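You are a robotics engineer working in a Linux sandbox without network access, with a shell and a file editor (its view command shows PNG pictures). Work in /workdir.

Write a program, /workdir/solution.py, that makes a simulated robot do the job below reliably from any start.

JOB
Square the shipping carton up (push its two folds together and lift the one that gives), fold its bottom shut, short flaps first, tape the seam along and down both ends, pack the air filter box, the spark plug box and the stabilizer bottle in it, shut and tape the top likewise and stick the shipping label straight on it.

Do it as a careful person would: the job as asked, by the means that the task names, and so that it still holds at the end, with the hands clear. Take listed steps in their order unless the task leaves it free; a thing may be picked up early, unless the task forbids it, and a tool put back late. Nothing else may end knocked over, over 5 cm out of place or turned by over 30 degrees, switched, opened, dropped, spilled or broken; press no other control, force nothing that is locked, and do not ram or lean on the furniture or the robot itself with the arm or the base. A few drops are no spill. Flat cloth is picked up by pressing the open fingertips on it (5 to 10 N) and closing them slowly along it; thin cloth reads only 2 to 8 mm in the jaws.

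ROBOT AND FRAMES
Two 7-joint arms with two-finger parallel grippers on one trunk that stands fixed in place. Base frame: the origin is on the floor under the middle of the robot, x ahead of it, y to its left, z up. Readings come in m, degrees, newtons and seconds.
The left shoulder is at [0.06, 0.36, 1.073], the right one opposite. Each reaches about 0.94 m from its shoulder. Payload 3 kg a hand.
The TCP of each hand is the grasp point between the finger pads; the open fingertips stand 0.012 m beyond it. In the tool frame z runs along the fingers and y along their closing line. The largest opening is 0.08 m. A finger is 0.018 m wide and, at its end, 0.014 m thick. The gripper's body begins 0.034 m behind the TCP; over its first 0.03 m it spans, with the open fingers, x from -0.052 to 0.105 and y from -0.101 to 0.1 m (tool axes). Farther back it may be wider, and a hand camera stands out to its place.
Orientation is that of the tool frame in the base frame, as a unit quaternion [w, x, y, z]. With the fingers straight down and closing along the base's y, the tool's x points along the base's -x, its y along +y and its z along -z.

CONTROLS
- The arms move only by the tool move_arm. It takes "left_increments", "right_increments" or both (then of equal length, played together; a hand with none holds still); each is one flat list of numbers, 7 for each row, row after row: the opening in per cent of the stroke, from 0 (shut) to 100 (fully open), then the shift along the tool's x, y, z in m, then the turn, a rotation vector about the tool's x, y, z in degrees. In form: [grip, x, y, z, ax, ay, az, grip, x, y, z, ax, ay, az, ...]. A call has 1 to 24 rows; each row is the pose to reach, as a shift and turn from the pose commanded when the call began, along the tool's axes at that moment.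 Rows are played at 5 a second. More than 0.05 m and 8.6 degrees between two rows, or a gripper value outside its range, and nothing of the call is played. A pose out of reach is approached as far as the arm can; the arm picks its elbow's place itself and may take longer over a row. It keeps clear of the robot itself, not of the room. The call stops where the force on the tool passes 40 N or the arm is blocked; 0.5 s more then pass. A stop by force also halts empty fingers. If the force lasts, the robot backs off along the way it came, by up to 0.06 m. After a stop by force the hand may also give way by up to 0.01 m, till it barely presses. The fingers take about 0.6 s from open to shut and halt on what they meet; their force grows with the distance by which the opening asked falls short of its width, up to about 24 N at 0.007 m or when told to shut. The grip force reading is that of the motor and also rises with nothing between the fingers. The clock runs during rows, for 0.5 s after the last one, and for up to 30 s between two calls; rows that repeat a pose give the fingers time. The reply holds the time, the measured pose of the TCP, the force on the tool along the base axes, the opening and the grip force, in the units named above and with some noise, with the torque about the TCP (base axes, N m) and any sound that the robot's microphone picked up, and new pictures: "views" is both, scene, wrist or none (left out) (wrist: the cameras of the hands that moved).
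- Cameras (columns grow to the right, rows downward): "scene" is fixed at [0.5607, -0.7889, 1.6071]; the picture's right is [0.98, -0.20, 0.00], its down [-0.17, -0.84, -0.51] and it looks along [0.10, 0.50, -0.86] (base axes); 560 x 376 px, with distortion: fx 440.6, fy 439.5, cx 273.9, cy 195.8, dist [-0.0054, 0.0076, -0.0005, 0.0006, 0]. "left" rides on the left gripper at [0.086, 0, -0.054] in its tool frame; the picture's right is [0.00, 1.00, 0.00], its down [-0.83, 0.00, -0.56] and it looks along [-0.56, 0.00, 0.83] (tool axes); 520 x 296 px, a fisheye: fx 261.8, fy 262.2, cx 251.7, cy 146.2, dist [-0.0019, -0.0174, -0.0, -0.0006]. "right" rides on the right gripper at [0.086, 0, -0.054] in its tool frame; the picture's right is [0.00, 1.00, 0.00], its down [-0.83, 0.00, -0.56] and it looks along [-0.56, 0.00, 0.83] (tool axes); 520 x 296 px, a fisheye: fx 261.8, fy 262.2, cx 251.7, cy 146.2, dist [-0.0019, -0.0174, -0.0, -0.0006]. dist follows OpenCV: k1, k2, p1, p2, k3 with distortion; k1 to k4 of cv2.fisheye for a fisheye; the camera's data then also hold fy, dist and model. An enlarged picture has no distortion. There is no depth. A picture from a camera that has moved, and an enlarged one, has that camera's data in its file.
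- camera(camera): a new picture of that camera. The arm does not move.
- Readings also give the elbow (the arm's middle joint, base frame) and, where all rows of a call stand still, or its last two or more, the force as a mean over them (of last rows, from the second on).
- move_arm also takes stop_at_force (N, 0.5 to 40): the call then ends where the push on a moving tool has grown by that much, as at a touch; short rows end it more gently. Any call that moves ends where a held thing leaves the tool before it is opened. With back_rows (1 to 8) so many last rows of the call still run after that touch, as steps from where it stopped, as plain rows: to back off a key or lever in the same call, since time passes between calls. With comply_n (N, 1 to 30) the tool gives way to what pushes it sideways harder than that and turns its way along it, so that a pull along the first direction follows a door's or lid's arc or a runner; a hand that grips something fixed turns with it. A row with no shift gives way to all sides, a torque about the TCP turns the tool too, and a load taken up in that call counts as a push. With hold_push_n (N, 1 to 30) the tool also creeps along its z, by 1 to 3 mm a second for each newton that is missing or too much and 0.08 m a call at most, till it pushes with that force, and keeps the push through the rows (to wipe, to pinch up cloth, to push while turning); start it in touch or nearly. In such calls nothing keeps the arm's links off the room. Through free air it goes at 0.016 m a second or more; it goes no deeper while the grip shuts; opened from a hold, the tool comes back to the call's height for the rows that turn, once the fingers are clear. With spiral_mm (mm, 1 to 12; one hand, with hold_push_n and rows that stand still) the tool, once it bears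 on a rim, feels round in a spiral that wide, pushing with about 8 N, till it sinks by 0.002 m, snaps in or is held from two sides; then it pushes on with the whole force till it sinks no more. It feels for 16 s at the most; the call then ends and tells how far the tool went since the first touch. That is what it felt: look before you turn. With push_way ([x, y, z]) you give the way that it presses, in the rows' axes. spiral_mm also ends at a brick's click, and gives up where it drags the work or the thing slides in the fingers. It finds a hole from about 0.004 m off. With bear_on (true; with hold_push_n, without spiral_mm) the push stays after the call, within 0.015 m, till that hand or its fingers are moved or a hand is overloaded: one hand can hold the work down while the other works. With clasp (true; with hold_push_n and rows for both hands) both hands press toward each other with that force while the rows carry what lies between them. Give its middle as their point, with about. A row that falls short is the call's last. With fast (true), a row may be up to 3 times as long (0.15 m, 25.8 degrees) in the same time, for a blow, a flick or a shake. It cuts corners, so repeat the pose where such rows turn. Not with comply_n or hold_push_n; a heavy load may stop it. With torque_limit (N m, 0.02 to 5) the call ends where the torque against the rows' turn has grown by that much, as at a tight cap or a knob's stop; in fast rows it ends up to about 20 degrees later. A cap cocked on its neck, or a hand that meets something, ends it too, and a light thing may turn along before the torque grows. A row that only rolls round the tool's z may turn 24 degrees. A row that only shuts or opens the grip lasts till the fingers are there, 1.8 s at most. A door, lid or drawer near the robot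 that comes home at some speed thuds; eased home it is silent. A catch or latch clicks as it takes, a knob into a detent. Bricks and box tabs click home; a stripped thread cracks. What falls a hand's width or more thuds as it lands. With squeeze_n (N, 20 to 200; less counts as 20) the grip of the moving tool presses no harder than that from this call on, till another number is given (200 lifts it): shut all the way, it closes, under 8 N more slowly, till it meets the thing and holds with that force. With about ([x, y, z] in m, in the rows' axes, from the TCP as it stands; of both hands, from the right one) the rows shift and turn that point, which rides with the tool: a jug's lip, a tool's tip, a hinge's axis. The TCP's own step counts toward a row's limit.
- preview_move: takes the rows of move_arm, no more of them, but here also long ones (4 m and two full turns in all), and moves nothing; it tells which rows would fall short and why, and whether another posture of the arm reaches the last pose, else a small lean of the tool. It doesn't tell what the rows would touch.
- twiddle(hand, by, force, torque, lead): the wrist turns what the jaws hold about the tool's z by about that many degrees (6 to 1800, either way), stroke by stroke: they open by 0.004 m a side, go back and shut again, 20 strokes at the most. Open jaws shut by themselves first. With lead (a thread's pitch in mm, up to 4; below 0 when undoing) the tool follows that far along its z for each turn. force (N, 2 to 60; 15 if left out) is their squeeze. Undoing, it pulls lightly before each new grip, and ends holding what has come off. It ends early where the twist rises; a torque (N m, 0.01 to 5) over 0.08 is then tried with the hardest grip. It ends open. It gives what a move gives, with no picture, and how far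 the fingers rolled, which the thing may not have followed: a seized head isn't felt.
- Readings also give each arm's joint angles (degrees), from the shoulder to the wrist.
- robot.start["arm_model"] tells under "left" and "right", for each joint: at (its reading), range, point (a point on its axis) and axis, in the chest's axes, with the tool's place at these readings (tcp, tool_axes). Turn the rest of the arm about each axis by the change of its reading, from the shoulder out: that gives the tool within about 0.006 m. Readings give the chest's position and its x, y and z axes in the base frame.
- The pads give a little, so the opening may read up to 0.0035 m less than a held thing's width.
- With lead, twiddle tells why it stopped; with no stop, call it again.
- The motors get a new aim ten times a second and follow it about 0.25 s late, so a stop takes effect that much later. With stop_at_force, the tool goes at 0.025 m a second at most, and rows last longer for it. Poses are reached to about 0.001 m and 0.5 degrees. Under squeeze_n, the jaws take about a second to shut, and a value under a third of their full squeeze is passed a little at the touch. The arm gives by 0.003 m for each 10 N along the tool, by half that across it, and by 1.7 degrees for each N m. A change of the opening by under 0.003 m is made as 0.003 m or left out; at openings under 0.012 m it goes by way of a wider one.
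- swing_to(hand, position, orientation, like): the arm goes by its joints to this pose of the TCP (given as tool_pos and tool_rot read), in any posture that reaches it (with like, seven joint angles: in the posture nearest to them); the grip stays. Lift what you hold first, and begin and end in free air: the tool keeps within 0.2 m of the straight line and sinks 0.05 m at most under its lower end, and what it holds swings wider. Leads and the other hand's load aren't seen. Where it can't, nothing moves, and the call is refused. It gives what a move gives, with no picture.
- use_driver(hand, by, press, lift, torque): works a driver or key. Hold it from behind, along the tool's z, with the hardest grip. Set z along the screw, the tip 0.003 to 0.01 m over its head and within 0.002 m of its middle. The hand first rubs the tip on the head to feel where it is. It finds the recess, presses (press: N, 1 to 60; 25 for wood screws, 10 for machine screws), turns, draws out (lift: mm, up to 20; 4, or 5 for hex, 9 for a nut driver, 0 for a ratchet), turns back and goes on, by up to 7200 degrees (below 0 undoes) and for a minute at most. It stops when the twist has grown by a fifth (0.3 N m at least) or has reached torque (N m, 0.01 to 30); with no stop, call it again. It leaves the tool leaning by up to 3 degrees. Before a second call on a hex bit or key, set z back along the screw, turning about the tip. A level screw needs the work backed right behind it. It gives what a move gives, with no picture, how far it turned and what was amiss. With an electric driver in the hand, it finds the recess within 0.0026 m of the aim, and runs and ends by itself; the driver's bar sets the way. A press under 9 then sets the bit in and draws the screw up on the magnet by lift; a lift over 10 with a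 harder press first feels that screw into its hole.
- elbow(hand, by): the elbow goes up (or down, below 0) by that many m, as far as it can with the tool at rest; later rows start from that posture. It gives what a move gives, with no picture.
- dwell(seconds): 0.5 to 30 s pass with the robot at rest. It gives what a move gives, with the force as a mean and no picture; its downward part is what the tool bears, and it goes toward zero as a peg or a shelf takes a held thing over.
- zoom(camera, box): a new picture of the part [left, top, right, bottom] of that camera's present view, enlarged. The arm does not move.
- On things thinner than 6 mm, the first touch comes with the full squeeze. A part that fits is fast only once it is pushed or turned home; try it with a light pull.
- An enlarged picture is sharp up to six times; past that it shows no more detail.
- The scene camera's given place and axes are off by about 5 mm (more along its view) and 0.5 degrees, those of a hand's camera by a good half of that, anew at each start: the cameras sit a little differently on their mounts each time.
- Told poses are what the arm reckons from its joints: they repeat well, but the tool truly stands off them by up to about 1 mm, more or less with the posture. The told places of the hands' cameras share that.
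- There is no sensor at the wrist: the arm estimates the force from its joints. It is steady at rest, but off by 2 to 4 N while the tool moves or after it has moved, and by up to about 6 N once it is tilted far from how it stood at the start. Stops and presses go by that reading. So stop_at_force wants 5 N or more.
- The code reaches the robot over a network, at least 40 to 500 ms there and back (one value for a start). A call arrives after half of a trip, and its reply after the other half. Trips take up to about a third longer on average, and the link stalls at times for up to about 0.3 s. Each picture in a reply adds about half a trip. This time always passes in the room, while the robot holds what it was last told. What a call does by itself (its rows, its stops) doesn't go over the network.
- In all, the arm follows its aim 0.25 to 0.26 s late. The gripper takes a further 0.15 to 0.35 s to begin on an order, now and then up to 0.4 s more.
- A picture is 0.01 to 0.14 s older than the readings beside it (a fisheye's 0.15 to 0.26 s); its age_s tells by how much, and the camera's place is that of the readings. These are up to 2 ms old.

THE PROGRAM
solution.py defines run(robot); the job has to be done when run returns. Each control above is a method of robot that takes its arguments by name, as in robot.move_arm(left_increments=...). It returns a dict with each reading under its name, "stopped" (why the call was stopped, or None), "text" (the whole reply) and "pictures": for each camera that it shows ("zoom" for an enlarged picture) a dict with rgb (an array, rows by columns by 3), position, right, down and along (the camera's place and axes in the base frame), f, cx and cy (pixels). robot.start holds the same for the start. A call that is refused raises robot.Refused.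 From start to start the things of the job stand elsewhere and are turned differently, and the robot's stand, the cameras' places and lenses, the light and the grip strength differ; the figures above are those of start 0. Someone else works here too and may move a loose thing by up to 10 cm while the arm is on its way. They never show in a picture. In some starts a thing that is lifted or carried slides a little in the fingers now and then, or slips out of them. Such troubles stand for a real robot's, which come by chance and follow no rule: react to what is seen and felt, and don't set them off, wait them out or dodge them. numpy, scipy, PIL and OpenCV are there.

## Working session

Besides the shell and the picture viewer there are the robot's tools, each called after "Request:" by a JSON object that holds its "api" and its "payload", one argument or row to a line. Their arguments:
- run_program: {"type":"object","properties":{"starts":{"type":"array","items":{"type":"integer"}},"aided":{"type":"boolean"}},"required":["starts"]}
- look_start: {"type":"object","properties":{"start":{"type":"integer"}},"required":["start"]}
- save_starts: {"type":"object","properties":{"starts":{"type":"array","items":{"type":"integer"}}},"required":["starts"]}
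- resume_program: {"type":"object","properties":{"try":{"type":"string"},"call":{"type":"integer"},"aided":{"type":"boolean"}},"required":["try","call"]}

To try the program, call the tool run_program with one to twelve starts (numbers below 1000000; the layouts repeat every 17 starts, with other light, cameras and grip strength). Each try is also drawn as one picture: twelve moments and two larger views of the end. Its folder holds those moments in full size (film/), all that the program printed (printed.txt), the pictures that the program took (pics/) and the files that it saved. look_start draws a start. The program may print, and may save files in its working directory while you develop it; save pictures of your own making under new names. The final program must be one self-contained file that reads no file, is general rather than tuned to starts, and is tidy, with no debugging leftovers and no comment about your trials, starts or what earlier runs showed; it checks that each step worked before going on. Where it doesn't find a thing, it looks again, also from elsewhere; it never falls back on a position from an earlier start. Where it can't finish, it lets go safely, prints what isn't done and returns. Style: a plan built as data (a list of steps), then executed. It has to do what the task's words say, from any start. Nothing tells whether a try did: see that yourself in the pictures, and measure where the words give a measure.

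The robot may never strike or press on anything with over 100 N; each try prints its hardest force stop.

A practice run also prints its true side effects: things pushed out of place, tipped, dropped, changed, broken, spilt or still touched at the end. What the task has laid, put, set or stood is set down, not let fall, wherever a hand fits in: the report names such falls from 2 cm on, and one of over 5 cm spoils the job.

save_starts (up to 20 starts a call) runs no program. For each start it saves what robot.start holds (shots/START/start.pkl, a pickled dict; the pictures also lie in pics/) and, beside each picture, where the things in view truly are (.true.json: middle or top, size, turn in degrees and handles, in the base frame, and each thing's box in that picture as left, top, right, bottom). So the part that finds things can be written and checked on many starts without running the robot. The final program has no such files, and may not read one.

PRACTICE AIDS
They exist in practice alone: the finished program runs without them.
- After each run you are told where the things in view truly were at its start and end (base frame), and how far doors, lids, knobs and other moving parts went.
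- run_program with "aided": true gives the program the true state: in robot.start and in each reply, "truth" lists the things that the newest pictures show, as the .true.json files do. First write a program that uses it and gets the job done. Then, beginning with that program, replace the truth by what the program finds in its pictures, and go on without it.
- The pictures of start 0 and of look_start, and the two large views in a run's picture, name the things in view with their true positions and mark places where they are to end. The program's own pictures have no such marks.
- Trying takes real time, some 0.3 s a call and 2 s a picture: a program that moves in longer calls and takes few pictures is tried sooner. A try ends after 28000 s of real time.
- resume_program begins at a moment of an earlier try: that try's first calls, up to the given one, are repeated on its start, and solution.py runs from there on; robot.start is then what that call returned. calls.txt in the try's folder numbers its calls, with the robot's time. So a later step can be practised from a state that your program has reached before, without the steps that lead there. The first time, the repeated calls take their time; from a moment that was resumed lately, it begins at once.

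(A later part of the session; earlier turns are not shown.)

```bash
cd /workdir && wc -l src/* && cat src/c_arm.py
```

```text
   150 src/a_base.py
   384 src/c_arm.py
    89 src/d_carton.py
   265 src/f_sight.py
   218 src/g_things.py
   337 src/h_moves.py
    98 src/i_places.py
   198 src/j_bench.py
   654 src/k_job.py
  2393 total


# ---------------------------------------------------------------- the arms

class Arm:
    """Kinematics of one arm, to foresee whether it can follow a path."""

    def __init__(self, start, hand):
        model = start["arm_model"][hand]
        chest = np.array(start["chest position"])
        self.zero = np.array(model["at"], float)
        self.low, self.high = np.array(model["range"], float).T
        self.points = np.array(model["point"]) + chest
        self.axes = np.array([unit(a) for a in model["axis"]])
        self.tcp = np.array(model["tcp"]) + chest
        self.tool = np.array(model["tool_axes"]).T
        self.shoulder = self.points[1]

    def forward(self, q):
        R, t, points, axes = np.eye(3), np.zeros(3), [], []
        for p, a, turn in zip(self.points, self.axes, np.radians(q - self.zero)):
            points.append(R @ p + t)
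            axes.append(R @ a)
            R = R @ from_vector(a * turn)
            t = points[-1] - R @ p
        return R @ self.tcp + t, R @ self.tool, np.array(points), np.array(axes)

    def solve(self, pose, q, rounds=20):
        """Joint angles for a pose, reached from q, and how far they miss it."""
        middle, half = (self.high + self.low) / 2, (self.high - self.low) / 2
        for i in range(rounds + 1):
            p, R, points, axes = self.forward(q)
            miss = np.r_[pose.p - p, 0.3 * cv2.Rodrigues(pose.R @ R.T)[0].ravel()]
            if i == rounds or (i > 2 and miss @ miss < 1e-7):
                return q, np.linalg.norm(miss)
            J = np.vstack([np.cross(axes, p - points).T, 0.3 * axes.T])
            u = (q - middle) / half
            weighted = J.T / (1 + (25 * np.maximum(np.abs(u) - 0.8, 0)) ** 2)[:, None]
            solver = weighted @ np.linalg.inv(J @ weighted + 1e-4 * np.eye(6))
            away = -0.15 * u ** 7
            step = solver @ (miss - J @ away) + away
            step *= min(1, 0.25 / (np.abs(step).max() + 1e-9))
            q = np.clip(q + np.degrees(step), self.low + 1, self.high - 1)

    def stretch(self, places, directions):
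        """The least distance from shoulder to wrist with the tool at these places, pointing these ways."""
        way = self.shoulder - places + 0.21 * directions
        along = (way * directions).sum(-1)
        return np.hypot(np.sqrt((way ** 2).sum(-1) - along ** 2) - 0.088, along)

    def room(self, q):
        """Degrees left to the nearest joint limit or to the outstretched elbow."""
        return min((q - self.low).min(), (self.high - q).min(), q[3] - 35)

    def follow(self, poses, q):
        """The postures along a path, or None where the arm would fall short."""
        postures = []
        for pose in poses:
            q, miss = self.solve(pose, q)
            if miss > 0.002:
                return None
            postures.append(q)
        return postures

    def postures(self, pose):
        """Some different ways to stand at a pose, with the elbow up."""
        found = []
        azimuth = bearing(pose.p - self.shoulder)
        for swivel, roll in itertools.product((0, 50, -50), (-150, -45, 60)):
            seed = np.array([azimuth - swivel, 45, swivel, 100, 0, 70, roll], float)
            q, miss = self.solve(pose, seed, 60)
            if miss < 0.002 and all(np.abs(q - other).max() > 15 for other in found):
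                found.append(q)
        return found

    def plain_posture(self, pose):
        """The posture for a pose with the elbow straight up."""
        q = np.array([bearing(pose.p - self.shoulder), 20, 0, 110, 0, 60, -45])
        for _ in range(4):
            q, _ = self.solve(pose, q * [1, 1, 0, 1, 1, 1, 1], 30)
        return q

    def links(self, q):
        """Centres of balls of 6 cm radius that stand for the forearm and the wrist."""
        p, R, points, _ = self.forward(q)
        return np.vstack([np.linspace(points[3], points[5], 5), p - 0.2 * R[:, 2]])


def slab(front, back, pitch):
    """Points on the skin between two rectangles, each (x0, x1, y0, y1, z)."""
    points = []
    layers = int(abs(back[4] - front[4]) / pitch) + 2
    for k, (x0, x1, y0, y1, z) in enumerate(np.linspace(front, back, layers)):
        xs = np.linspace(x0, x1, int((x1 - x0) / pitch) + 2)
        ys = np.linspace(y0, y1, int((y1 - y0) / pitch) + 2)
        points += [(x, y, z) for x in xs for y in ys
                   if k in (0, layers - 1) or x in (x0, x1) or y in (y0, y1)]
    return np.array(points)


NOTHING = np.zeros((0, 3))
CAMERA = np.array([0.086, 0, -0.054])
FINGERTIP = np.array([0.009, 0, 0.0123])
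FINGER = np.vstack([
    slab((-.009, .009, 0, .014, .0123), (-.009, .009, 0, .014, -.006), 0.01),
    slab((-.009, .009, .008, .014, -.006), (-.0105, .0105, .012, .026, -.024), 0.01),
    slab((-.0105, .0105, .012, .026, -.03), (-.0105, .0105, .012, .026, -.034), 0.02)])
HOUSING = np.vstack([
    slab((-.016, .016, -.096, .096, -.034), (-.021, .021, -.102, .102, -.05), 0.017),
    slab((-.021, .021, -.102, .102, -.062), (-.027, .027, -.1, .1, -.12), 0.02),
    slab((-.052, -.028, -.022, .022, -.042), (-.052, -.028, -.022, .022, -.085), 0.02),
    slab((-.013, .013, -.013, .013, .013), (-.013, .013, -.013, .013, -.013), 0.015)
    @ rot(Y, -34).T + [.093, 0, -.065],
    np.linspace([.03, 0, -.092], [.08, 0, -.07], 5),
    [0.047 * heading(a) - h * Z for a in range(0, 360, 30) for h in (.125, .145, .17)]])


def half_gap(grip):
    return grip * 0.0004


def grip_for(gap):
    return float(np.clip(gap / 0.0008, 0, 100))


def fingers(grip):
    finger = FINGER + half_gap(grip) * Y
    return np.vstack([finger, finger * [1, -1, 1]])


def placed(points, pose):
    return points @ pose.R.T + pose.p


def hand_shape(grip):
    return np.vstack([HOUSING, fingers(grip)])


def clearance(points, boxes):
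    """The least distance of the points from the boxes."""
    points = np.reshape(points, (-1, 3))
    return min([distance_to(box, points).min(initial=1.0) for box in boxes], default=1.0)


def between(a, b, step, turn):
    """How many rows it takes from one pose to the next."""
    rows = max(np.linalg.norm(b.p - a.p) / step, angle_between(a.R, b.R) / turn)
    return max(1, int(np.ceil(rows - 1e-3)))


def interpolate(a, b, rows):
    turn = to_vector(a.R.T @ b.R)
    return [Pose(a.p + (b.p - a.p) * f, a.R @ from_vector(turn * f), b.grip)
            for f in np.arange(1, rows + 1) / rows]


def densify(path, step=0.04, turn=10):
    dense = list(path[:1])
    for a, b in zip(path, path[1:]):
        dense += interpolate(a, b, between(a, b, step, turn))
    return dense


def tilt_and_twist(R):
    """A tool frame as a tilt out of the plumb (a rotation vector) and a twist about it."""
    axis = np.cross(-Z, R[:, 2])
    tilt = axis / (np.linalg.norm(axis) + 1e-12) * np.arccos(np.clip(-R[2, 2], -1, 1))
    return tilt, bearing(from_vector(-tilt) @ R[:, 0])


def glide(a, b, long_way):
    """Poses from a to b with the fingers kept downward, twisting the short or the long way."""
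    (tilt0, twist0), (tilt1, twist1) = tilt_and_twist(a.R), tilt_and_twist(b.R)
    twist = wrap(twist1 - twist0)
    if long_way:
        twist -= 360 * np.sign(twist)
    turn = np.hypot(twist, np.degrees(np.linalg.norm(tilt1 - tilt0)))
    rows = int(max(np.linalg.norm(b.p - a.p) / 0.04, turn / 7.5)) + 1
    return [Pose(a.p + (b.p - a.p) * f,
                 from_vector(tilt0 + (tilt1 - tilt0) * f) @ aim(-Z, heading(twist0 + twist * f)), b.grip)
            for f in np.arange(1, rows + 1) / rows]


class Rig:
    """The robot, moved by poses in the base frame."""

    def __init__(self, robot):
        self.robot = robot
        self.reading = dict(robot.start)
        self.arms = {hand: Arm(robot.start, hand) for hand in HANDS}
        self.told = {hand: self.pose(hand)._replace(grip=grip_for(self.gap(hand))) for hand in HANDS}
        self.load = dict.fromkeys(HANDS, NOTHING)
        self.heard = ""

    def call(self, control, **arguments):
        try:
            reply = getattr(self.robot, control)(**arguments)
        except self.robot.Refused as refusal:
            raise Trouble(f"{control} was refused: {refusal}") from None
        self.reading.update(reply)
        self.heard += "".join(line for line in reply["text"].splitlines() if line.startswith("heard"))
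        return reply

    def listen(self):
        """What was heard since the last time of asking."""
        heard, self.heard = self.heard, ""
        return heard

    def pose(self, hand):
        w, x, y, z = self.reading[hand + "_tool_rot"]
        return Pose(np.array(self.reading[hand + "_tool_pos"]), Rotation.from_quat([x, y, z, w]).as_matrix())

    def force(self, hand):
        return np.array(self.reading[hand + "_ft_force"])

    def gap(self, hand):
        return self.reading[hand + "_finger_gap"]

    def joints(self, hand):
        return np.array(self.reading[hand + "_joint angles"], float)

    def miss(self, hand):
        """How far the tool stands from where it was told to, in m and in degrees."""
        told, pose = self.told[hand], self.pose(hand)
        return np.linalg.norm(pose.p - told.p), angle_between(pose.R, told.R)

    def settle(self, hand):
        self.told[hand] = self.pose(hand)._replace(grip=self.told[hand].grip)

    def dwell(self, seconds):
        self.call("dwell", seconds=seconds)

    def play(self, rows, **options):
        """Play rows of poses; True where a touch that was asked for ended them."""
        count = len(next(iter(rows.values())))
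        size = -(-count // -(-count // 24))
        for first in range(0, count, size):
            arguments = {}
            for hand, poses in rows.items():
                p, R, _ = self.told[hand]
                arguments[hand + "_increments"] = [
                    float(v) for row in poses[first:first + size]
                    for v in (row.grip, *R.T @ (row.p - p), *np.degrees(to_vector(R.T @ row.R)))]
            stopped = self.call("move_arm", views="none", **arguments, **options)["stopped"]
            short = []
            for hand, poses in rows.items():
                self.told[hand] = poses[first:first + size][-1]
                distance, angle = self.miss(hand)
                if stopped or distance > 0.03 or angle > 8:
                    self.settle(hand)
                    short.append(hand)
                if stopped and f"{hand} hand): the held thing left" in stopped:
                    self.load[hand] = NOTHING
            if stopped and "stop_at_force" in options:
                return True
            require(not short, f"the {' and '.join(short)} arm stopped short ({stopped or 'out of reach'})")
        return False

    def move(self, left=None, right=None, step=0.018, turn=8, hold=1, **options):
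        """Move one hand or both in step through waypoints, at so many m and degrees a row."""
        paths = {hand: [path] if isinstance(path, Pose) else list(path)
                 for hand, path in zip(HANDS, (left, right)) if path is not None}
        rows = {hand: [self.told[hand]] for hand in paths}
        for i in range(max(map(len, paths.values()))):
            goals = {hand: path[min(i, len(path) - 1)] for hand, path in paths.items()}
            count = max(between(rows[hand][-1], goal, step, turn) for hand, goal in goals.items())
            for hand, goal in goals.items():
                last = rows[hand][-1]
                rows[hand] += interpolate(last, goal if goal.grip is not None else gripping(goal, last.grip), count)
        return self.play({hand: r[1:] + r[-1:] * hold for hand, r in rows.items()}, **options)

    def set_grip(self, hand, grip, **options):
        self.move(**{hand: gripping(self.told[hand], grip)}, hold=5, **options)

    def outline(self, hand, pose):
        return placed(np.vstack([hand_shape(pose.grip), self.load[hand]]), pose)

    def other_hand(self, hand):
        """Boxes round the other hand and its wrist."""
        p, R, _ = self.told[OTHER[hand]]
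        return [Box(p - 0.06 * R[:, 2], R, np.array([0.05, 0.12, 0.09])),
                Box(p - 0.07 * R[:, 2] + 0.06 * R[:, 0], R, np.array([0.07, 0.035, 0.05])),
                Box(p - 0.22 * R[:, 2], R, np.array([0.08, 0.08, 0.08]))]

    def ease(self, hand, poses, q, boxes):
        """Degrees of room that the arm keeps along poses; negative if it cannot follow them."""
        arm = self.arms[hand]
        postures = arm.follow(poses, q)
        if postures is None:
            return -1
        links = np.vstack([arm.links(q) for q in postures[::2]])
        if min(clearance(links, boxes), links[:, 2].min() - TABLE) < 0.055:
            return -1
        return min(arm.room(q) for q in postures[len(postures) // 8:])

    def best_ease(self, hand, path, boxes=()):
        """The room that the arm keeps along a path if it starts in its best posture for it."""
        return max((self.ease(hand, densify(path, 0.06, 20), q, boxes) for q in self.arms[hand].postures(path[0])),
                   default=-1)

    def routes(self, hand, goal, boxes):
        """Free ways to a goal, up, across and down: the lowest for either sense of twist."""
        here = self.told[hand]
        boxes = boxes + self.other_hand(hand)
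        ends = min(clearance(self.outline(hand, gripping(pose, goal.grip)), boxes) for pose in (here, goal))
        floor = TABLE + (0.085 if np.linalg.norm((goal.p - here.p)[:2]) > 0.05 else 0.01)
        for long_way in (False, True):
            for z in np.arange(min(here.p[2], goal.p[2]), 1.22, 0.03):
                a, b = (Pose(at_height(pose.p, max(z, pose.p[2])), pose.R, goal.grip) for pose in (here, goal))
                across = glide(a, b, long_way)
                points = np.vstack([self.outline(hand, pose) for pose in [a] + across])
                if clearance(points, boxes) > min(0.025, ends - 0.002) and points[:, 2].min() > floor:
                    yield [gripping(a, here.grip)] + across + [goal]
                    break

    def travel(self, hand, goal, boxes, then=()):
        """Go to a goal clear of the boxes, in a posture in which the arm can go on through `then`."""
        goal = goal if goal.grip is not None else gripping(goal, self.told[hand].grip)
        after = densify([goal, *then])
        outline = self.outline(hand, goal)
        require(min(clearance(outline, boxes), outline[:, 2].min() - TABLE) > 0,
                f"there is no room for the {hand} hand at {np.round(goal.p, 2)}")
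        routes = list(self.routes(hand, goal, boxes))
        best, room = None, 0
        for route in routes:
            ease = self.ease(hand, densify([self.told[hand]] + route) + after, self.joints(hand), boxes)
            if ease > room + 4 * (best is not None):
                best, room = route, ease
            if room > 12:
                break
        if room < (1 if len(self.load[hand]) else 6):  # a swing may turn a load in the jaws
            best = self.swing(hand, goal, after, boxes, room) or best
        require(best, f"the {hand} arm finds no way to {np.round(goal.p, 2)}")
        near = shifted(goal, min(0.14, best[-2].p[2] - goal.p[2]) * Z)
        self.move(**{hand: best[:-1] + densify([near, goal], 0.02)}, step=0.045, turn=8.4)
        distance, angle = self.miss(hand)
        if distance > 0.002 or angle > 0.8:
            self.settle(hand)
            self.move(**{hand: goal})
            require(self.miss(hand)[0] < 0.005, f"the {hand} arm does not reach {np.round(goal.p, 2)}")

    def swing(self, hand, goal, after, boxes, to_beat):
        """Change to a better posture high over the table, if need be with the fingers plumb; gives the way on from there."""
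        here, arm = self.told[hand], self.arms[hand]

        def raised(pose, z, inward=0.0, plumb=False):
            p = pose.p + inward * unit(at_height(arm.shoulder - pose.p, 0))
            R = aim(-Z, heading(tilt_and_twist(pose.R)[1])) if plumb else pose.R
            return Pose(at_height(p, max(z, p[2])), R, pose.grip)

        for plumb in False, True:
            rest = [raised(goal, 1.1, 0.08, plumb), raised(goal, 1.0), goal]
            options = sorted((self.ease(hand, densify(rest) + after, q, boxes), q.tolist()) for q in arm.postures(rest[0]))
            postures = [q for room, q in options[::-1] if room > to_beat + 2]
            if not postures and not plumb:
                return None
            self.move(**{hand: [raised(here, 1.0), raised(here, 1.1, 0.05, plumb)]}, step=0.04)
            if any(self.swing_to(hand, rest[0], q) for q in postures):
                return rest
        raise Trouble(f"the {hand} arm cannot change its posture")

    def swing_to(self, hand, pose, posture):
        """Whether the arm could go to a pose by its joints."""
        x, y, z, w = map(float, Rotation.from_matrix(pose.R).as_quat())
        with contextlib.suppress(Trouble):
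            self.call("swing_to", hand=hand, position=pose.p.tolist(), orientation=[w, x, y, z], like=list(map(float, posture)))
            self.settle(hand)
            return True
        return False

    def unwind(self, hand):
        """Free an arm that has run into a joint's limit: raise it from the shoulder, and let it take its plain posture."""
        arm, here = self.arms[hand], self.told[hand]
        if arm.room(self.joints(hand)) < 2:
            reach = here.p - arm.shoulder
            turn = rot(unit(np.cross(reach, Z)), np.degrees(max(1.1 - here.p[2], 0) / np.linalg.norm(reach)))
            self.move(**{hand: Pose(arm.shoulder + turn @ reach, turn @ here.R)})
            plain = Pose(at_height(arm.shoulder + 0.5 * unit(at_height(reach, 0)), 1.12), DOWN)
            self.swing_to(hand, plain, arm.plain_posture(plain))

    def straighten(self, hand):
        """With the hand high over the table, bring an elbow that has wandered aside back up."""
        if abs(self.joints(hand)[2]) > 50:
            self.swing_to(hand, self.told[hand], self.arms[hand].plain_posture(self.told[hand]))
```

```bash
cd /workdir && cat src/k_job.py
```

```text
# ---------------------------------------------------------------- taking hold of things

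# The hand's pose in the frame of the thing, with the opening to come with; the width between the jaws;
# and whether the thing can be packed with this grasp.
Grasp = namedtuple("Grasp", "pose width packs", defaults=[False])
# How to move a good: the hand, its grasp, the good at its new place, and the points that all this takes up.
Relay = namedtuple("Relay", "hand grasp place room")
GENTLE, FIRM = 20, 200


def grasps(thing):
    """The ways to take a good from above, the best first."""
    thing = thing.levelled()
    body, top = thing.body(), thing.skin()[:, 2].max()
    flat = [k for k in range(3) if abs(body.R[2, k]) < 0.5]
    if body.round and flat == [0, 1]:
        lines = [(heading(turn), 0.025, top, 0) for turn in range(0, 180, 20)]
    else:
        lines = [(body.R[:, k], 2 * body.half[j], top - 0.012 if body.round else top + 0.002, body.half[k] - 0.018)
                 for k, j in (flat, flat[::-1]) if body.half[j] < 0.035 and not (body.round and j == 2)]
    ways = itertools.product((0, 14, -14), (0, 0.9, -0.9), (PACKING_LEAN, 0, -16, 32, 45), (0.024, 0.012), lines, (1, -1))
    return [Grasp(relative(thing.pose, Pose(at_height(body.c, z - abs(roll) * 0.0001) + share * slack * line,
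                                            rot(line, roll) @ aim(-blend(Z, -sign * line, lean), sign * line),
                                            grip_for(width + spare))),
                  width, lean == PACKING_LEAN and not share and not roll and top < TABLE + 0.085)
            for roll, share, lean, spare, (line, width, z, slack), sign in ways if slack > 0 or not (share or roll)]


def seen_gun_grasp(view, hand_pose):
    """How the hand holds the gun, which may have slid or turned in the jaws, by where a picture shows its roller."""
    def underside(grasp):
        gun = compose(hand_pose, inverse(grasp))
        return block(gun.p + gun.R @ (ROLLER + 0.003 * X), gun.R, 0.0043, 0.002, TAPE / 2)

    candidates = [Pose(GUN_GRASP.p - slide * X, rot(Y, turn) @ GUN_GRASP.R, 0)
                  for slide in np.arange(-0.015, 0.0155, 0.0015) for turn in np.arange(-8, 8.1, 0.5)]
    contrast, best = max((view.stands_out(underside(grasp), orange)[0], i) for i, grasp in enumerate(candidates))
    require(contrast > 0.35, "the tape gun has turned in the jaws")
    return candidates[best]


def seen_slide(view, hand_pose, name, grasp):
    """How far a picture shows a good to have slid along the tool's x and z, and the grasp that makes."""
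    def slid(v):
        return compose(Pose(v[0] * X + v[1] * Z, rot(Y, v[2])), inverse(grasp.pose))

    def held(v):
        return Thing(name, *compose(hand_pose, slid(v))[:2])

    slides = [fit([view], lambda v: held(v).solids(), [along, 0, turn], [0.008, 0.003, 10], 0.004)
              for along in np.arange(-0.06, 0.061, 0.006) for turn in (0, -25, 25)]
    best = max(slides, key=lambda v: held(v).likeness([view]) - 0.004 * abs(v[2]) - min(15 * abs(v[0]), 0.15))
    return np.hypot(*best[:2]), grasp._replace(pose=gripping(inverse(slid(best)), grasp.pose.grip))


def elbow_room(thing, grasp):
    """The points that the hand takes up as it comes down to a grasp."""
    points = placed(hand_shape(grasp.pose.grip), compose(thing.pose, grasp.pose))
    return np.vstack([points, points + 0.04 * Z])


# ---------------------------------------------------------------- the job

class Packer:
    """Carries out the steps of the plan."""

    def __init__(self, robot):
        self.rig = Rig(robot)
        self.bench = Bench(self.rig)
        self.places, self.held, self.guesses = {}, {}, ()
        self.flat, self.open_carton, self.label, self.fixed = None, None, None, np.inf
        self.gun_home, self.gun_place, self.unbroken, self.passes = None, None, None, 0
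        first_packing = next(i for i, step in enumerate(PLAN) if step.action is Packer.pack)
        self.sweeps = {step: None for step in PLAN[:first_packing + 1] if step.strokes}

    def work(self, plan):
        for i, step in enumerate(plan):
            if not self.accomplish(step):
                with contextlib.suppress(Trouble):
                    self.recover()
                print("Not done:", "; ".join(step.goal for step in plan[i:]))
                return
        print("Done.")

    def accomplish(self, step):
        """Whether a step could be done, at the first attempt or a later one."""
        for attempt in range(ATTEMPTS):
            try:
                if attempt:
                    self.recover()
                step.action(self, step)
            except Exception as trouble:
                print(f"Trouble with '{step.goal}': {trouble}")
            else:
                if step.action is not Packer.pack:
                    self.sweeps.pop(step, None)
                self.guesses = ()
                return True
        return False

    def survey(self, _):
        self.bench.survey()
        arm, self.flat = self.rig.arms["right"], self.bench.carton
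        gun = self.gun_home = self.bench.things[GUN]
        while arm.stretch(*compose(gun.pose, Pose(GUN_GRASP.p, GUN_GRASP.R[:, 2]))[:2]) > STRETCH - 0.01:
            gun = gun.moved(*0.01 * unit((arm.shoulder - gun.c)[:2]), 0)
        self.gun_place = gun

    def choose_places(self):
        """Choose where the carton is to stand for each step, unless the feeder is where it was; the gun has to be in its place."""
        self.bring_gun(self.gun_place)
        fixed = self.bench.things[FEEDER].skin()
        if np.abs(fixed - self.fixed).max() < 0.02:
            return
        steps = [step for step in PLAN if step.strokes]
        carton, self.fixed, self.open_carton = self.flat, fixed, None
        for i, step in enumerate(steps):
            if step.strokes is carrying:
                last = next((j for j in range(i + 1, len(steps)) if steps[j].strokes is carrying), len(steps))
                self.places[step] = Station(self.bench, carton, steps[i:last + 1]).best_place()
            to = self.outcome(step, carton)
            if step in self.sweeps:
                self.sweeps[step] = sweep(step.strokes(carton, to), carton, to)
            if step.action is Packer.pack:
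                self.open_carton = to
            carton = to

    def arrange(self, _):
        """Put the goods by, out of the carton's way and within reach, until they are packed."""
        self.choose_places()
        for name in GOODS:
            if not self.later_grasp(self.bench.things[name], HANDS, GOODS, 0.003):
                self.move_good(name)
        for name in self.near(np.vstack(list(self.sweeps.values())), 0.018):
            self.move_good(name)

    def outcome(self, step, carton):
        """How the carton should be after a step."""
        return carton.posed(self.places[step].c, self.places[step].M) if step in self.places else step.after(carton)

    # ---- loose things

    def has_room(self, hand, thing, grasp, boxes, spare=0.0):
        pose, points = compose(thing.pose, grasp.pose), elbow_room(thing, grasp)
        return (self.rig.arms[hand].stretch(pose.p, pose.R[:, 2]) < STRETCH - 0.005 - spare
                and points[:, 2].min() > TABLE + 0.004 and clearance(points, boxes) > 0.005 + spare)

    def reaches(self, hand, thing, grasp, boxes, spare=0.0):
        pose = compose(thing.pose, grasp.pose)
        return self.rig.best_ease(hand, [shifted(pose, 0.07 * Z), pose], boxes) > 9 + 500 * spare

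    def later_grasp(self, thing, hands, absent=(), spare=0.0):
        """A grasp for when the carton stands open: the right hand's to pack a good, or the left's to hand it over."""
        if thing.is_propped() or thing.is_under(self.open_carton):
            return None
        boxes = self.bench.solids(thing.name, *absent) + self.open_carton.bulk()
        return next((grasp for hand in hands[::-1] for grasp in grasps(thing) if (grasp.packs or hand == "left")
                     and all(test(hand, thing, grasp, boxes, spare) for test in (self.has_room, self.reaches))), None)

    def free_places(self, thing, others):
        """The places on the table that have room for a good, the handiest first."""
        thing, front, shoulder = thing.levelled(), self.bench.front, self.rig.arms["right"].shoulder
        places = [thing.moved(x - thing.c[0], y - thing.c[1], turn)
                  for x in np.arange(front + 0.03, 0.89, 0.025) for y in np.arange(-0.5, 0.23, 0.025)
                  for turn in ((0, 45, -45, 90, -90) if thing.name != BOTTLE else (0, 90, -90))]
        places.sort(key=lambda place: np.linalg.norm(place.c - thing.c) + angle_between(place.M, thing.M) / 900
                    + 4 * max(np.linalg.norm((place.c - shoulder)[:2]) - 0.76, 0))
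        return (place for place in places if place.rim()[:, 0].min() > front + 0.01
                and clearance(place.rim(), others) > 0.03 and not place.is_under(self.bench.carton))

    def relay(self, name, hands, keep_clear, *absent):
        """How to move a good to a free place from which one of the hands can take it later, if there is any."""
        thing, others = self.bench.things[name], self.bench.solids(name, *absent)
        boxes = others + self.bench.carton.bulk()
        ways = [(hand, grasp) for grasp in grasps(thing) for hand in HANDS if self.has_room(hand, thing, grasp, boxes)]
        ways.sort(key=lambda way: not self.has_room(way[0], thing, way[1], boxes, 0.007))
        reached = functools.cache(lambda i: self.reaches(ways[i][0], thing, ways[i][1], boxes))
        for place in self.free_places(thing, others) if any(map(reached, range(len(ways)))) else ():
            if clearance(keep_clear, place.solids()) > 0.025 and (later := self.later_grasp(place, hands, absent, 0.008)):
                for i, (hand, grasp) in enumerate(ways):
                    if self.has_room(hand, place, grasp, boxes) and reached(i) and self.reaches(hand, place, grasp, boxes):
                        return Relay(hand, grasp, place, np.vstack([place.rim(), elbow_room(thing, grasp),
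                                                                    elbow_room(place, grasp), elbow_room(place, later)]))
        return None

    def move_good(self, name, hands=HANDS, wanted=(), staying=()):
        """Move a good out of the way and off the wanted points; where others hem it in, move those first."""
        keep_clear, staying = np.vstack([*self.sweeps.values(), *wanted]), (name, *staying)
        loose = [good for good in GOODS if good not in staying]
        choices = [(hands, ()), (hands, loose)] if wanted or len(hands) == 1 else [(HANDS[1:], ()), (hands, ()), (hands, loose)]
        for remedy in self.bench.seek, self.drag, self.drag, None:
            if relay := next(filter(None, (self.relay(name, hands, keep_clear, *absent) for hands, absent in choices)), None):
                break
            require(remedy, f"the {name} cannot be moved")
            remedy(name)
        for good in self.near(relay.room, 0.005, *staying):
            self.move_good(good, HANDS, (*wanted, relay.room), staying)
        self.take(relay.hand, name, relay.grasp)
        self.put(relay.hand, shifted(compose(relay.place.pose, relay.grasp.pose), 0.0005 * Z))
        self.bench.review([self.bench.view(relay.hand)])

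    def free_way(self, name, paths, hands=HANDS[::-1]):
        """The first of some paths that a hand can follow clear of all but one thing, with that hand; or None."""
        boxes = self.bench.obstacles(name)
        for path in paths:
            able = [hand for hand in hands if all(self.rig.arms[hand].stretch(pose.p, pose.R[:, 2]) < STRETCH for pose in path)]
            if able and clearance([placed(hand_shape(pose.grip), pose) for pose in densify(path, 0.02)], boxes) > 0.007:
                for hand in able:
                    if self.rig.best_ease(hand, path, boxes) > 6:
                        return hand, path
        return None

    def can_slide(self, thing, to):
        """Whether a thing can slide to a place on the table without coming nearer to others than it has to."""
        boxes, points = self.bench.obstacles(thing.name), (thing.rim() - thing.c) @ thing.M
        return to.c[0] > self.bench.front + 0.03 and (
            clearance([placed(points, pose) for pose in densify([thing.pose, to.pose], 0.02)], boxes)
            > min(clearance(thing.rim(), boxes), 0.008) - 0.003)

    def shove(self, way, thing, to):
        """Move a thing to about a place by a path of the fingertips, and look where it ends."""
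        require(way, f"there is no room to get at the {thing.name}")
        hand, path = way
        self.bench.go(hand, path[0], path)
        self.bench.doubted.add(thing.name)
        self.rig.move(**{hand: path[1]}, step=0.005, hold=2)
        self.rig.move(**{hand: path[2:]}, step=0.008)
        self.bench.things[thing.name] = to
        self.bench.review()

    def drag(self, name, toward=SHARED):
        """Draw a thing that cannot be grasped where it lies to a freer place."""
        thing, boxes = self.bench.things[name], self.bench.obstacles(name)
        places = [thing.moved(*length * heading(turn)[:2], 0) for length in (0.05, 0.1, 0.15) for turn in range(0, 360, 30)]
        places.sort(key=lambda to: 0.3 * np.linalg.norm((to.c - toward)[:2]) - min(clearance(to.rim(), boxes), 0.09))
        axis = thing.body().R[:, 2]
        cameras = (axis, -axis) if thing.body().round and abs(axis[2]) < 0.5 else [heading(turn) for turn in range(0, 360, 30)]
        way = self.free_way(name, (drawing(thing, to.c - thing.c, lean, camera) for to in places if self.can_slide(thing, to)
                                   for lean in (0, 14, -14) for camera in cameras))
        self.shove(way, thing, way and thing.moved(*(way[1][2].p - way[1][1].p)[:2], 0))

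    def near(self, points, margin, *without):
        """The goods that lie near some points."""
        things = self.bench.things
        return (name for name in GOODS
                if name in things and name not in without and clearance(points, things[name].solids()) < margin)

    def make_room(self, points, margin):
        for name in self.near(points, margin):
            self.move_good(name, HANDS, [points])

    def take(self, hand, name, grasp, lift=0.06, squeeze=GENTLE, then=()):
        rig, bench = self.rig, self.bench
        planned = compose(bench.things[name].pose, grasp.pose)
        bench.go(hand, shifted(planned, 0.07 * Z), [planned, *then])
        bench.doubted.add(name)
        require(bench.confirm(name, [bench.view(hand)]), f"the {name} is not where it was")
        pose = compose(bench.things[name].pose, grasp.pose)
        rig.move(**{hand: [shifted(pose, 0.06 * Z), shifted(pose, 0.025 * Z)]}, hold=0)
        require(not rig.move(**{hand: pose}, step=0.005, stop_at_force=9), f"the hand met something at the {name}")
        rig.set_grip(hand, 0, squeeze_n=squeeze)
        require(abs(rig.gap(hand) + 0.0015 - grasp.width) < 0.005, f"the {name} is not between the jaws")
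< truncated lines 265-363 >
...ds))
        if step.strokes is not carrying and (self.bench.carton.skew < 12 or step.strokes is not squaring):
            placing = next(other for other in earlier if other.strokes is carrying)
            if not placing.done(self.bench.carton, self.outcome(placing, self.bench.carton), 2):
                self.handle(placing)

    def handle(self, step):
        """Carry the carton, or work on it where it stands."""
        bench = self.bench
        if not step.done(bench.carton, self.outcome(step, bench.carton)):
            self.get_ready(step)
            carton, to = bench.carton, self.outcome(step, bench.carton)
            strokes = step.strokes(carton, to)
            self.make_room(sweep(strokes, carton, to), 0.006)
            self.guesses = to, carton
            self.perform(strokes)
            bench.look(to, carton)
            require(step.done(bench.carton, to), f"could not {step.goal}")

    # ---- taping

    def feel(self, pose, way, force, by_ear=False):
        """Move the right hand on from a pose in small steps till it pushes so hard, or the tape is heard to take.

        Gives how far it went and how hard it pushes.
        """
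        rig, gone = self.rig, 0.0
        rig.move(right=pose, step=0.006, hold=3)
        idle = rig.force("right")
        while (push := (idle - rig.force("right")) @ way) < force and not (by_ear and "rip" in rig.heard):
            require(gone < 0.033, "the tape gun does not meet the carton")
            gone += 0.003 if push < 1.5 else 0.0015
            rig.move(right=shifted(pose, gone * way), hold=3)
        return gone, push

    def run_tape(self, carton):
        """With the gun in the right hand: up the far wall, along the seam, down the near wall, and cut.

        True if the tape was heard to run on both walls and not to break before the cut.
        """
        rig, grasp = self.rig, GUN_GRASP

        def gun(along, height, tilt):
            return compose(rolling(carton, along, height, tilt), grasp)

        self.perform(straddling(carton))
        carton = self.bench.carton = carton.folded(LONG, 90)
        rig.travel("right", gun(-0.14, 0.03, -10), self.bench.obstacles(), path_of("right", taping(carton, carton)))
        grasp = seen_gun_grasp(self.bench.view("left"), rig.pose("right"))
        rig.move(right=[gun(-0.14, 0.03, -10), gun(-0.14, -0.042, -10)], turn=4)
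        rig.listen()
        wall = -0.127 + self.feel(gun(-0.131, -0.042, -10), -carton.a, 7, by_ear=True)[0]
        rig.move(right=[gun(wall, -0.042, -10), gun(wall, -0.022, -10)], step=0.004)
        sounds = [rig.listen()]
        rig.move(right=[gun(wall, 0.004, -10), gun(wall + 0.004, 0.015, -10)], step=0.004, hold=0)
        gone, push = self.feel(gun(-0.098, 0.016, -10), -Z, 8)
        grasp = shifted(grasp, (gone - 0.00036 * push - 0.006) * X)
        rig.move(right=compose(pressing(carton, 0, -10, 11), grasp), step=0.005)
        over, straddle = holding_down(carton, -0.02), rig.told["left"]
        rig.move(left=[shifted(straddle, 0.03 * Z), gripping(shifted(straddle, 0.04 * Z + 0.07 * carton.n), 100),
                       shifted(over, 0.04 * Z + 0.06 * carton.n), over])
        rig.move(left=holding_down(carton, 0.014), step=0.005)
        rig.move(right=[compose(pressing(carton, *at), grasp) for at in ((0.06, -10, 11), (0.1, -15, 10), (0.107, -15, 8))]
                 + [gun(0.118, 0.01, -25), gun(0.129, 0.006, -45), gun(0.131, -0.014, -60)], step=0.006, turn=3)
        wall = 0.133 - self.feel(gun(0.133, -0.028, -60), carton.a, 5.5)[0]
        sounds.append(rig.listen())
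        rig.move(right=gun(wall, -0.046, -60), step=0.004)
        sounds.append(rig.listen())
        for tilt in (-48, -42, -38, -34):
            rig.move(right=gun(wall, -0.046, tilt), step=0.004, turn=3, hold=2)
            if "snap" in rig.listen():
                break
        rig.move(right=[gun(0.15, -0.032, -45), gun(0.15, 0.05, -45)])
        rig.move(left=[over, shifted(over, 0.06 * Z + 0.06 * carton.n)])
        return all("rip" in sound and "snap" not in sound for sound in sounds)

    def take_gun(self, pose, *how):
        self.take("right", GUN, Grasp(relative(self.bench.things[GUN].pose, pose), HANDLE), *how)

    def slide_gun(self, gun, to):
        """Whether the gun could be slid to a place, or a part of the way, by the end of its handle."""
        shift, turn = (to.c - gun.c)[:2], bearing((to.M @ gun.M.T)[:, 0])
        for stage in (gun.moved(*on * shift, turning * turn) for on, turning in ((1, 1), (1, 0.5), (1, 0), (0, 0.5))):
            if not is_at(stage, gun, 2) and self.can_slide(gun, stage) and (way := self.free_way(GUN, (
                    [by_the_tail(pose, lean, side) for pose in densify([gun.pose, stage.pose])]
                    for side, lean in TAIL_GRASPS), ["right"])):
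                self.take_gun(way[1][0], 0, FIRM, way[1])
                self.rig.move(right=[gripping(pose, 0) for pose in way[1]], step=0.01, turn=4)
                self.put("right", way[1][-1], 0)
                return True
        return False

    def topple_gun(self, gun):
        """Whether the gun could be pushed over, if there is room so that its right side comes up."""
        for way in unit(at_height(gun.M[:, 2], 0)) * [[-1], [1]]:
            to = gun.moved(*0.09 * way[:2], 0)
            if self.can_slide(gun, to) and (push := self.free_way(GUN, (
                    toppling(gun, way, lean, heading(turn)) for lean in (15, -15, 35) for turn in range(0, 360, 45)))):
                self.shove(push, gun, to)
                return True
        return False

    def flip_gun(self, gun):
        """Whether the gun could be lifted by the end of its handle, so that it hangs, and laid down on its other side."""
        bench, rig = self.bench, self.rig
        places = [Thing(GUN, [x, y, self.gun_place.c[2]], level(yaw))
                  for yaw in (0, 45, -45, 90, -90, 135, -135) for x in (0.68, 0.75) for y in (-0.62, -0.7, -0.54)]
        for side, lean in TAIL_GRASPS:
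            pose = by_the_tail(gun.pose, lean, side)
            to = self.free_way(GUN, [[shifted(pose, 0.31 * Z), pose]], ["right"]) and next(
                (to for to in places if clearance(to.rim(), bench.obstacles(GUN)) > 0.04
                 and self.free_way(GUN, [laying_gun(to.pose, -side)], ["right"])), None)
            if to:
                self.take_gun(pose, 0.31, GENTLE)
                rig.load["right"], path = HANGING_GUN, laying_gun(to.pose, -side)
                bench.go("right", path[0], path)
                self.held["right"] = to, Grasp(relative(to.pose, path[-1]), HANDLE)
                rig.move(right=path, step=0.012, turn=3)
                self.put("right", gripping(path[-1], 70), 0)
                bench.review()
                return True
        return False

    def bring_gun(self, to):
        """See to it that the gun lies at a place, wherever and however it may have fallen."""
        for _ in range(8):
            gun = self.bench.things[GUN]
            if is_at(gun, to, 2):
                return
            up = gun.M[2, 2]
            if not (self.slide_gun(gun, to) if up > 0.5 else self.flip_gun(gun) if up < -0.5 else self.topple_gun(gun)):
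                self.drag(GUN, self.gun_place.c)
        raise Trouble("the tape gun is not in its place")

    def put_gun_back(self, _):
        self.bring_gun(self.gun_home)

    def tape(self, step):
        bench = self.bench
        if self.unbroken is None:
            self.get_ready(step)
            self.take_gun(compose(bench.things[GUN].pose, gripping(GUN_GRASP, 70)), 0.06, FIRM)
            self.guesses = bench.carton.folded(range(4), 90), bench.carton
            self.unbroken = self.run_tape(bench.carton)
            self.put("right", shifted(compose(self.gun_place.pose, gripping(GUN_GRASP, 70)), 0.001 * Z), 0.04)
        views = bench.look(bench.carton.folded(range(4), 90))
        taped, unbroken, self.unbroken, self.passes = is_taped(views, bench.carton), self.unbroken, None, self.passes + 1
        if not taped:
            bench.carton = bench.carton.folded(LONG, 45)
        require(taped and (unbroken or self.passes > 2), "the tape does not run from wall to wall")
        bench.carton, self.passes = step.after(bench.carton), 0

    # ---- the label

    def peel_label(self, step):
        """Pinch the label's free end with the left hand and draw it off the feeder."""
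        rig, bench = self.rig, self.bench
        bench.unwatched.discard(FEEDER)
        bench.seek(FEEDER)
        self.get_ready(step)
        near, pinch, shut, *away = peeling(bench.things[FEEDER])
        self.make_room(np.vstack([rig.outline("left", pose) for pose in (near, pinch)]), 0.006)
        bench.go("left", near, [pinch, *away, *laying(bench.carton)])
        require(not rig.move(left=pinch, step=0.005, stop_at_force=9), "the hand met something at the feeder")
        rig.move(left=shut, step=0.0015, hold=5, squeeze_n=FIRM)
        bench.unwatched.add(FEEDER)
        rig.move(left=away, step=0.007)

    def lay_label(self, step):
        rig, bench = self.rig, self.bench
        if FEEDER in bench.unwatched and rig.load["left"] is NOTHING and self.laid_label():
            return
        if rig.load["left"] is NOTHING:
            self.peel_label(step)
            rig.load["left"] = HANGING_LABEL
        self.perform(step.strokes(bench.carton, bench.carton))
        rig.load["left"] = NOTHING
        require(self.laid_label(), "the label is not on the carton")

    def laid_label(self):
        """The label on the carton's top, if it is seen there."""
        views = self.bench.look(self.bench.carton)
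        carton = self.bench.carton
        places = [label_place(carton) + along * carton.a - across * carton.n for along in (0, -0.05, 0.05) for across in (0, 0.05)]
        likeness, self.label = find(LABEL, views, places, carton.c[2] + OUTER[2])
        return likeness > LIKELY

    def press_label(self, _):
        """Press the label down bit by bit with both fingertips, and see that it lies straight."""
        rig, label = self.rig, self.label
        R = level(wrap(bearing(label.M[:, 0]), 180)) @ DOWN
        press = [Pose(label.c + along * R[:, 0] + (FINGERTIP[2] + up) * Z, R, 40)
                 for along in 0.017 * np.array([0, 1, 2, 3, -1, -2, -3]) for up in (0.007, -0.004, -0.004, -0.004, 0.007)]
        self.bench.go("right", shifted(press[0], 0.01 * Z), press)
        rig.move(right=press, step=0.006)
        require(self.laid_label() and abs(wrap(bearing(self.label.M[:, 0]) - self.bench.carton.yaw, 180)) < 8,
                "the label does not lie straight")

    def withdraw(self, _):
        for hand in HANDS:
            self.bench.park(hand)

    def back_off(self, hand):
        """Whether an empty hand could let go and draw back."""
        rig, pose = self.rig, self.rig.told[hand]
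        with contextlib.suppress(Trouble):
            if hand not in self.held and pose.p[2] < TABLE + 0.29:
                pose = gripping(pose, max(pose.grip, grip_for(rig.gap(hand) + 0.02)))
                rig.move(**{hand: pose}, hold=4)
                rig.move(**{hand: [backed(pose, 0.04), shifted(backed(pose, 0.04), 0.04 * Z)]}, step=0.01)
            return True
        return False

    def recover(self):
        """Get the hands clear after trouble, and look at the table again."""
        rig, bench = self.rig, self.bench
        if rig.load["left"] is HANGING_LABEL and 0.0001 < rig.gap("left") < 0.003:
            rig.settle("left")
            return
        for hand in HANDS:
            rig.settle(hand)
            if hand in self.held and (rig.load[hand] is NOTHING or rig.gap(hand) < self.held[hand][1].width - 0.008):
                self.drop_from_mind(hand)
            if hand not in self.held:
                rig.load[hand] = NOTHING
        for hand in [hand for hand in HANDS if not self.back_off(hand)]:
            self.back_off(hand)
        for hand in list(self.held):
            rig.move(**{hand: shifted(rig.told[hand], 0.08 * Z)}, step=0.01)
            self.put_by(hand)
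        for hand in HANDS:
            rig.unwind(hand)
        if bench.carton:
            bench.review()
            bench.look(bench.carton, *self.guesses)


# ---------------------------------------------------------------- the plan

# For the steps with the carton: their strokes, the carton after them, the test that they are done,
# and the strokes of an earlier step whose work has to hold.
Step = namedtuple("Step", "goal action strokes after done needs subject", defaults=[None] * 5)
LYING, ACROSS, ALONG, TOPPLED = frame(-Y, Z), level(-90), level(0), frame(-Z, -Y)


def is_at(carton, to, slack=1):
    return np.linalg.norm(carton.c - to.c) < 0.012 * slack and angle_between(carton.M, to.M) < 4 * slack


def carry(goal, stance, needs=None):
    return Step(goal, Packer.handle, carrying, lambda carton: carton.posed(carton.c, stance), is_at, needs)


def fold(goal, strokes, which, angle, least, most, needs=None):
    return Step(goal, Packer.handle, strokes, lambda carton: carton.folded(which, angle),
                lambda carton, _: all(least <= carton.flaps[k] <= most for k in which), needs)


def closing(end):
    return [fold(f"fold the short {end} flaps in", creasing_short, SHORT, 88, 83, 110),
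            carry(f"turn the carton to fold the long {end} flaps", ALONG),
            fold(f"fold the long {end} flaps over them", creasing_long, LONG, 45, 30, 100),
            Step(f"tape the {end} seam", Packer.tape, taping,
                 lambda carton: carton.folded(range(4), 90).reversed() if end == "bottom" else carton.folded(range(4), 90))]


PLAN = [
    Step("look the table over", Packer.survey),
    Step("clear a place to work", Packer.arrange),
    carry("lay the flat carton straight", LYING),
    Step("square the carton up", Packer.handle, squaring, squared,
         lambda carton, _: abs(carton.skew - 90) < 5 or carton.u[2] > 0.9),
    carry("stand it bottom up", ACROSS, squaring),
    *closing("bottom"),
    carry("tip it on one end", TOPPLED),
    carry("stand it on its bottom", ACROSS),
    fold("spread the short top flaps", spreading_short, SHORT, -43, -90, -25),
    carry("turn the carton for packing", ALONG),
    fold("spread the long top flaps", spreading_long, LONG, -47, -90, -36),
    *(Step(f"pack the {name}", Packer.pack, packing, lambda carton: carton, subject=name) for name in GOODS),
    fold("raise the long top flaps", raising_long, LONG, -15, -28, 8),
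    carry("turn the carton to fold the short top flaps", ACROSS),
    *closing("top"),
    Step("lay the label on the top", Packer.lay_label, labelling, lambda carton: carton),
    Step("press the label down", Packer.press_label),
    Step("put the tape gun back", Packer.put_gun_back),
    Step("take the hands away", Packer.withdraw)]
ATTEMPTS = 6


def run(robot):
    Packer(robot).work(PLAN)
```

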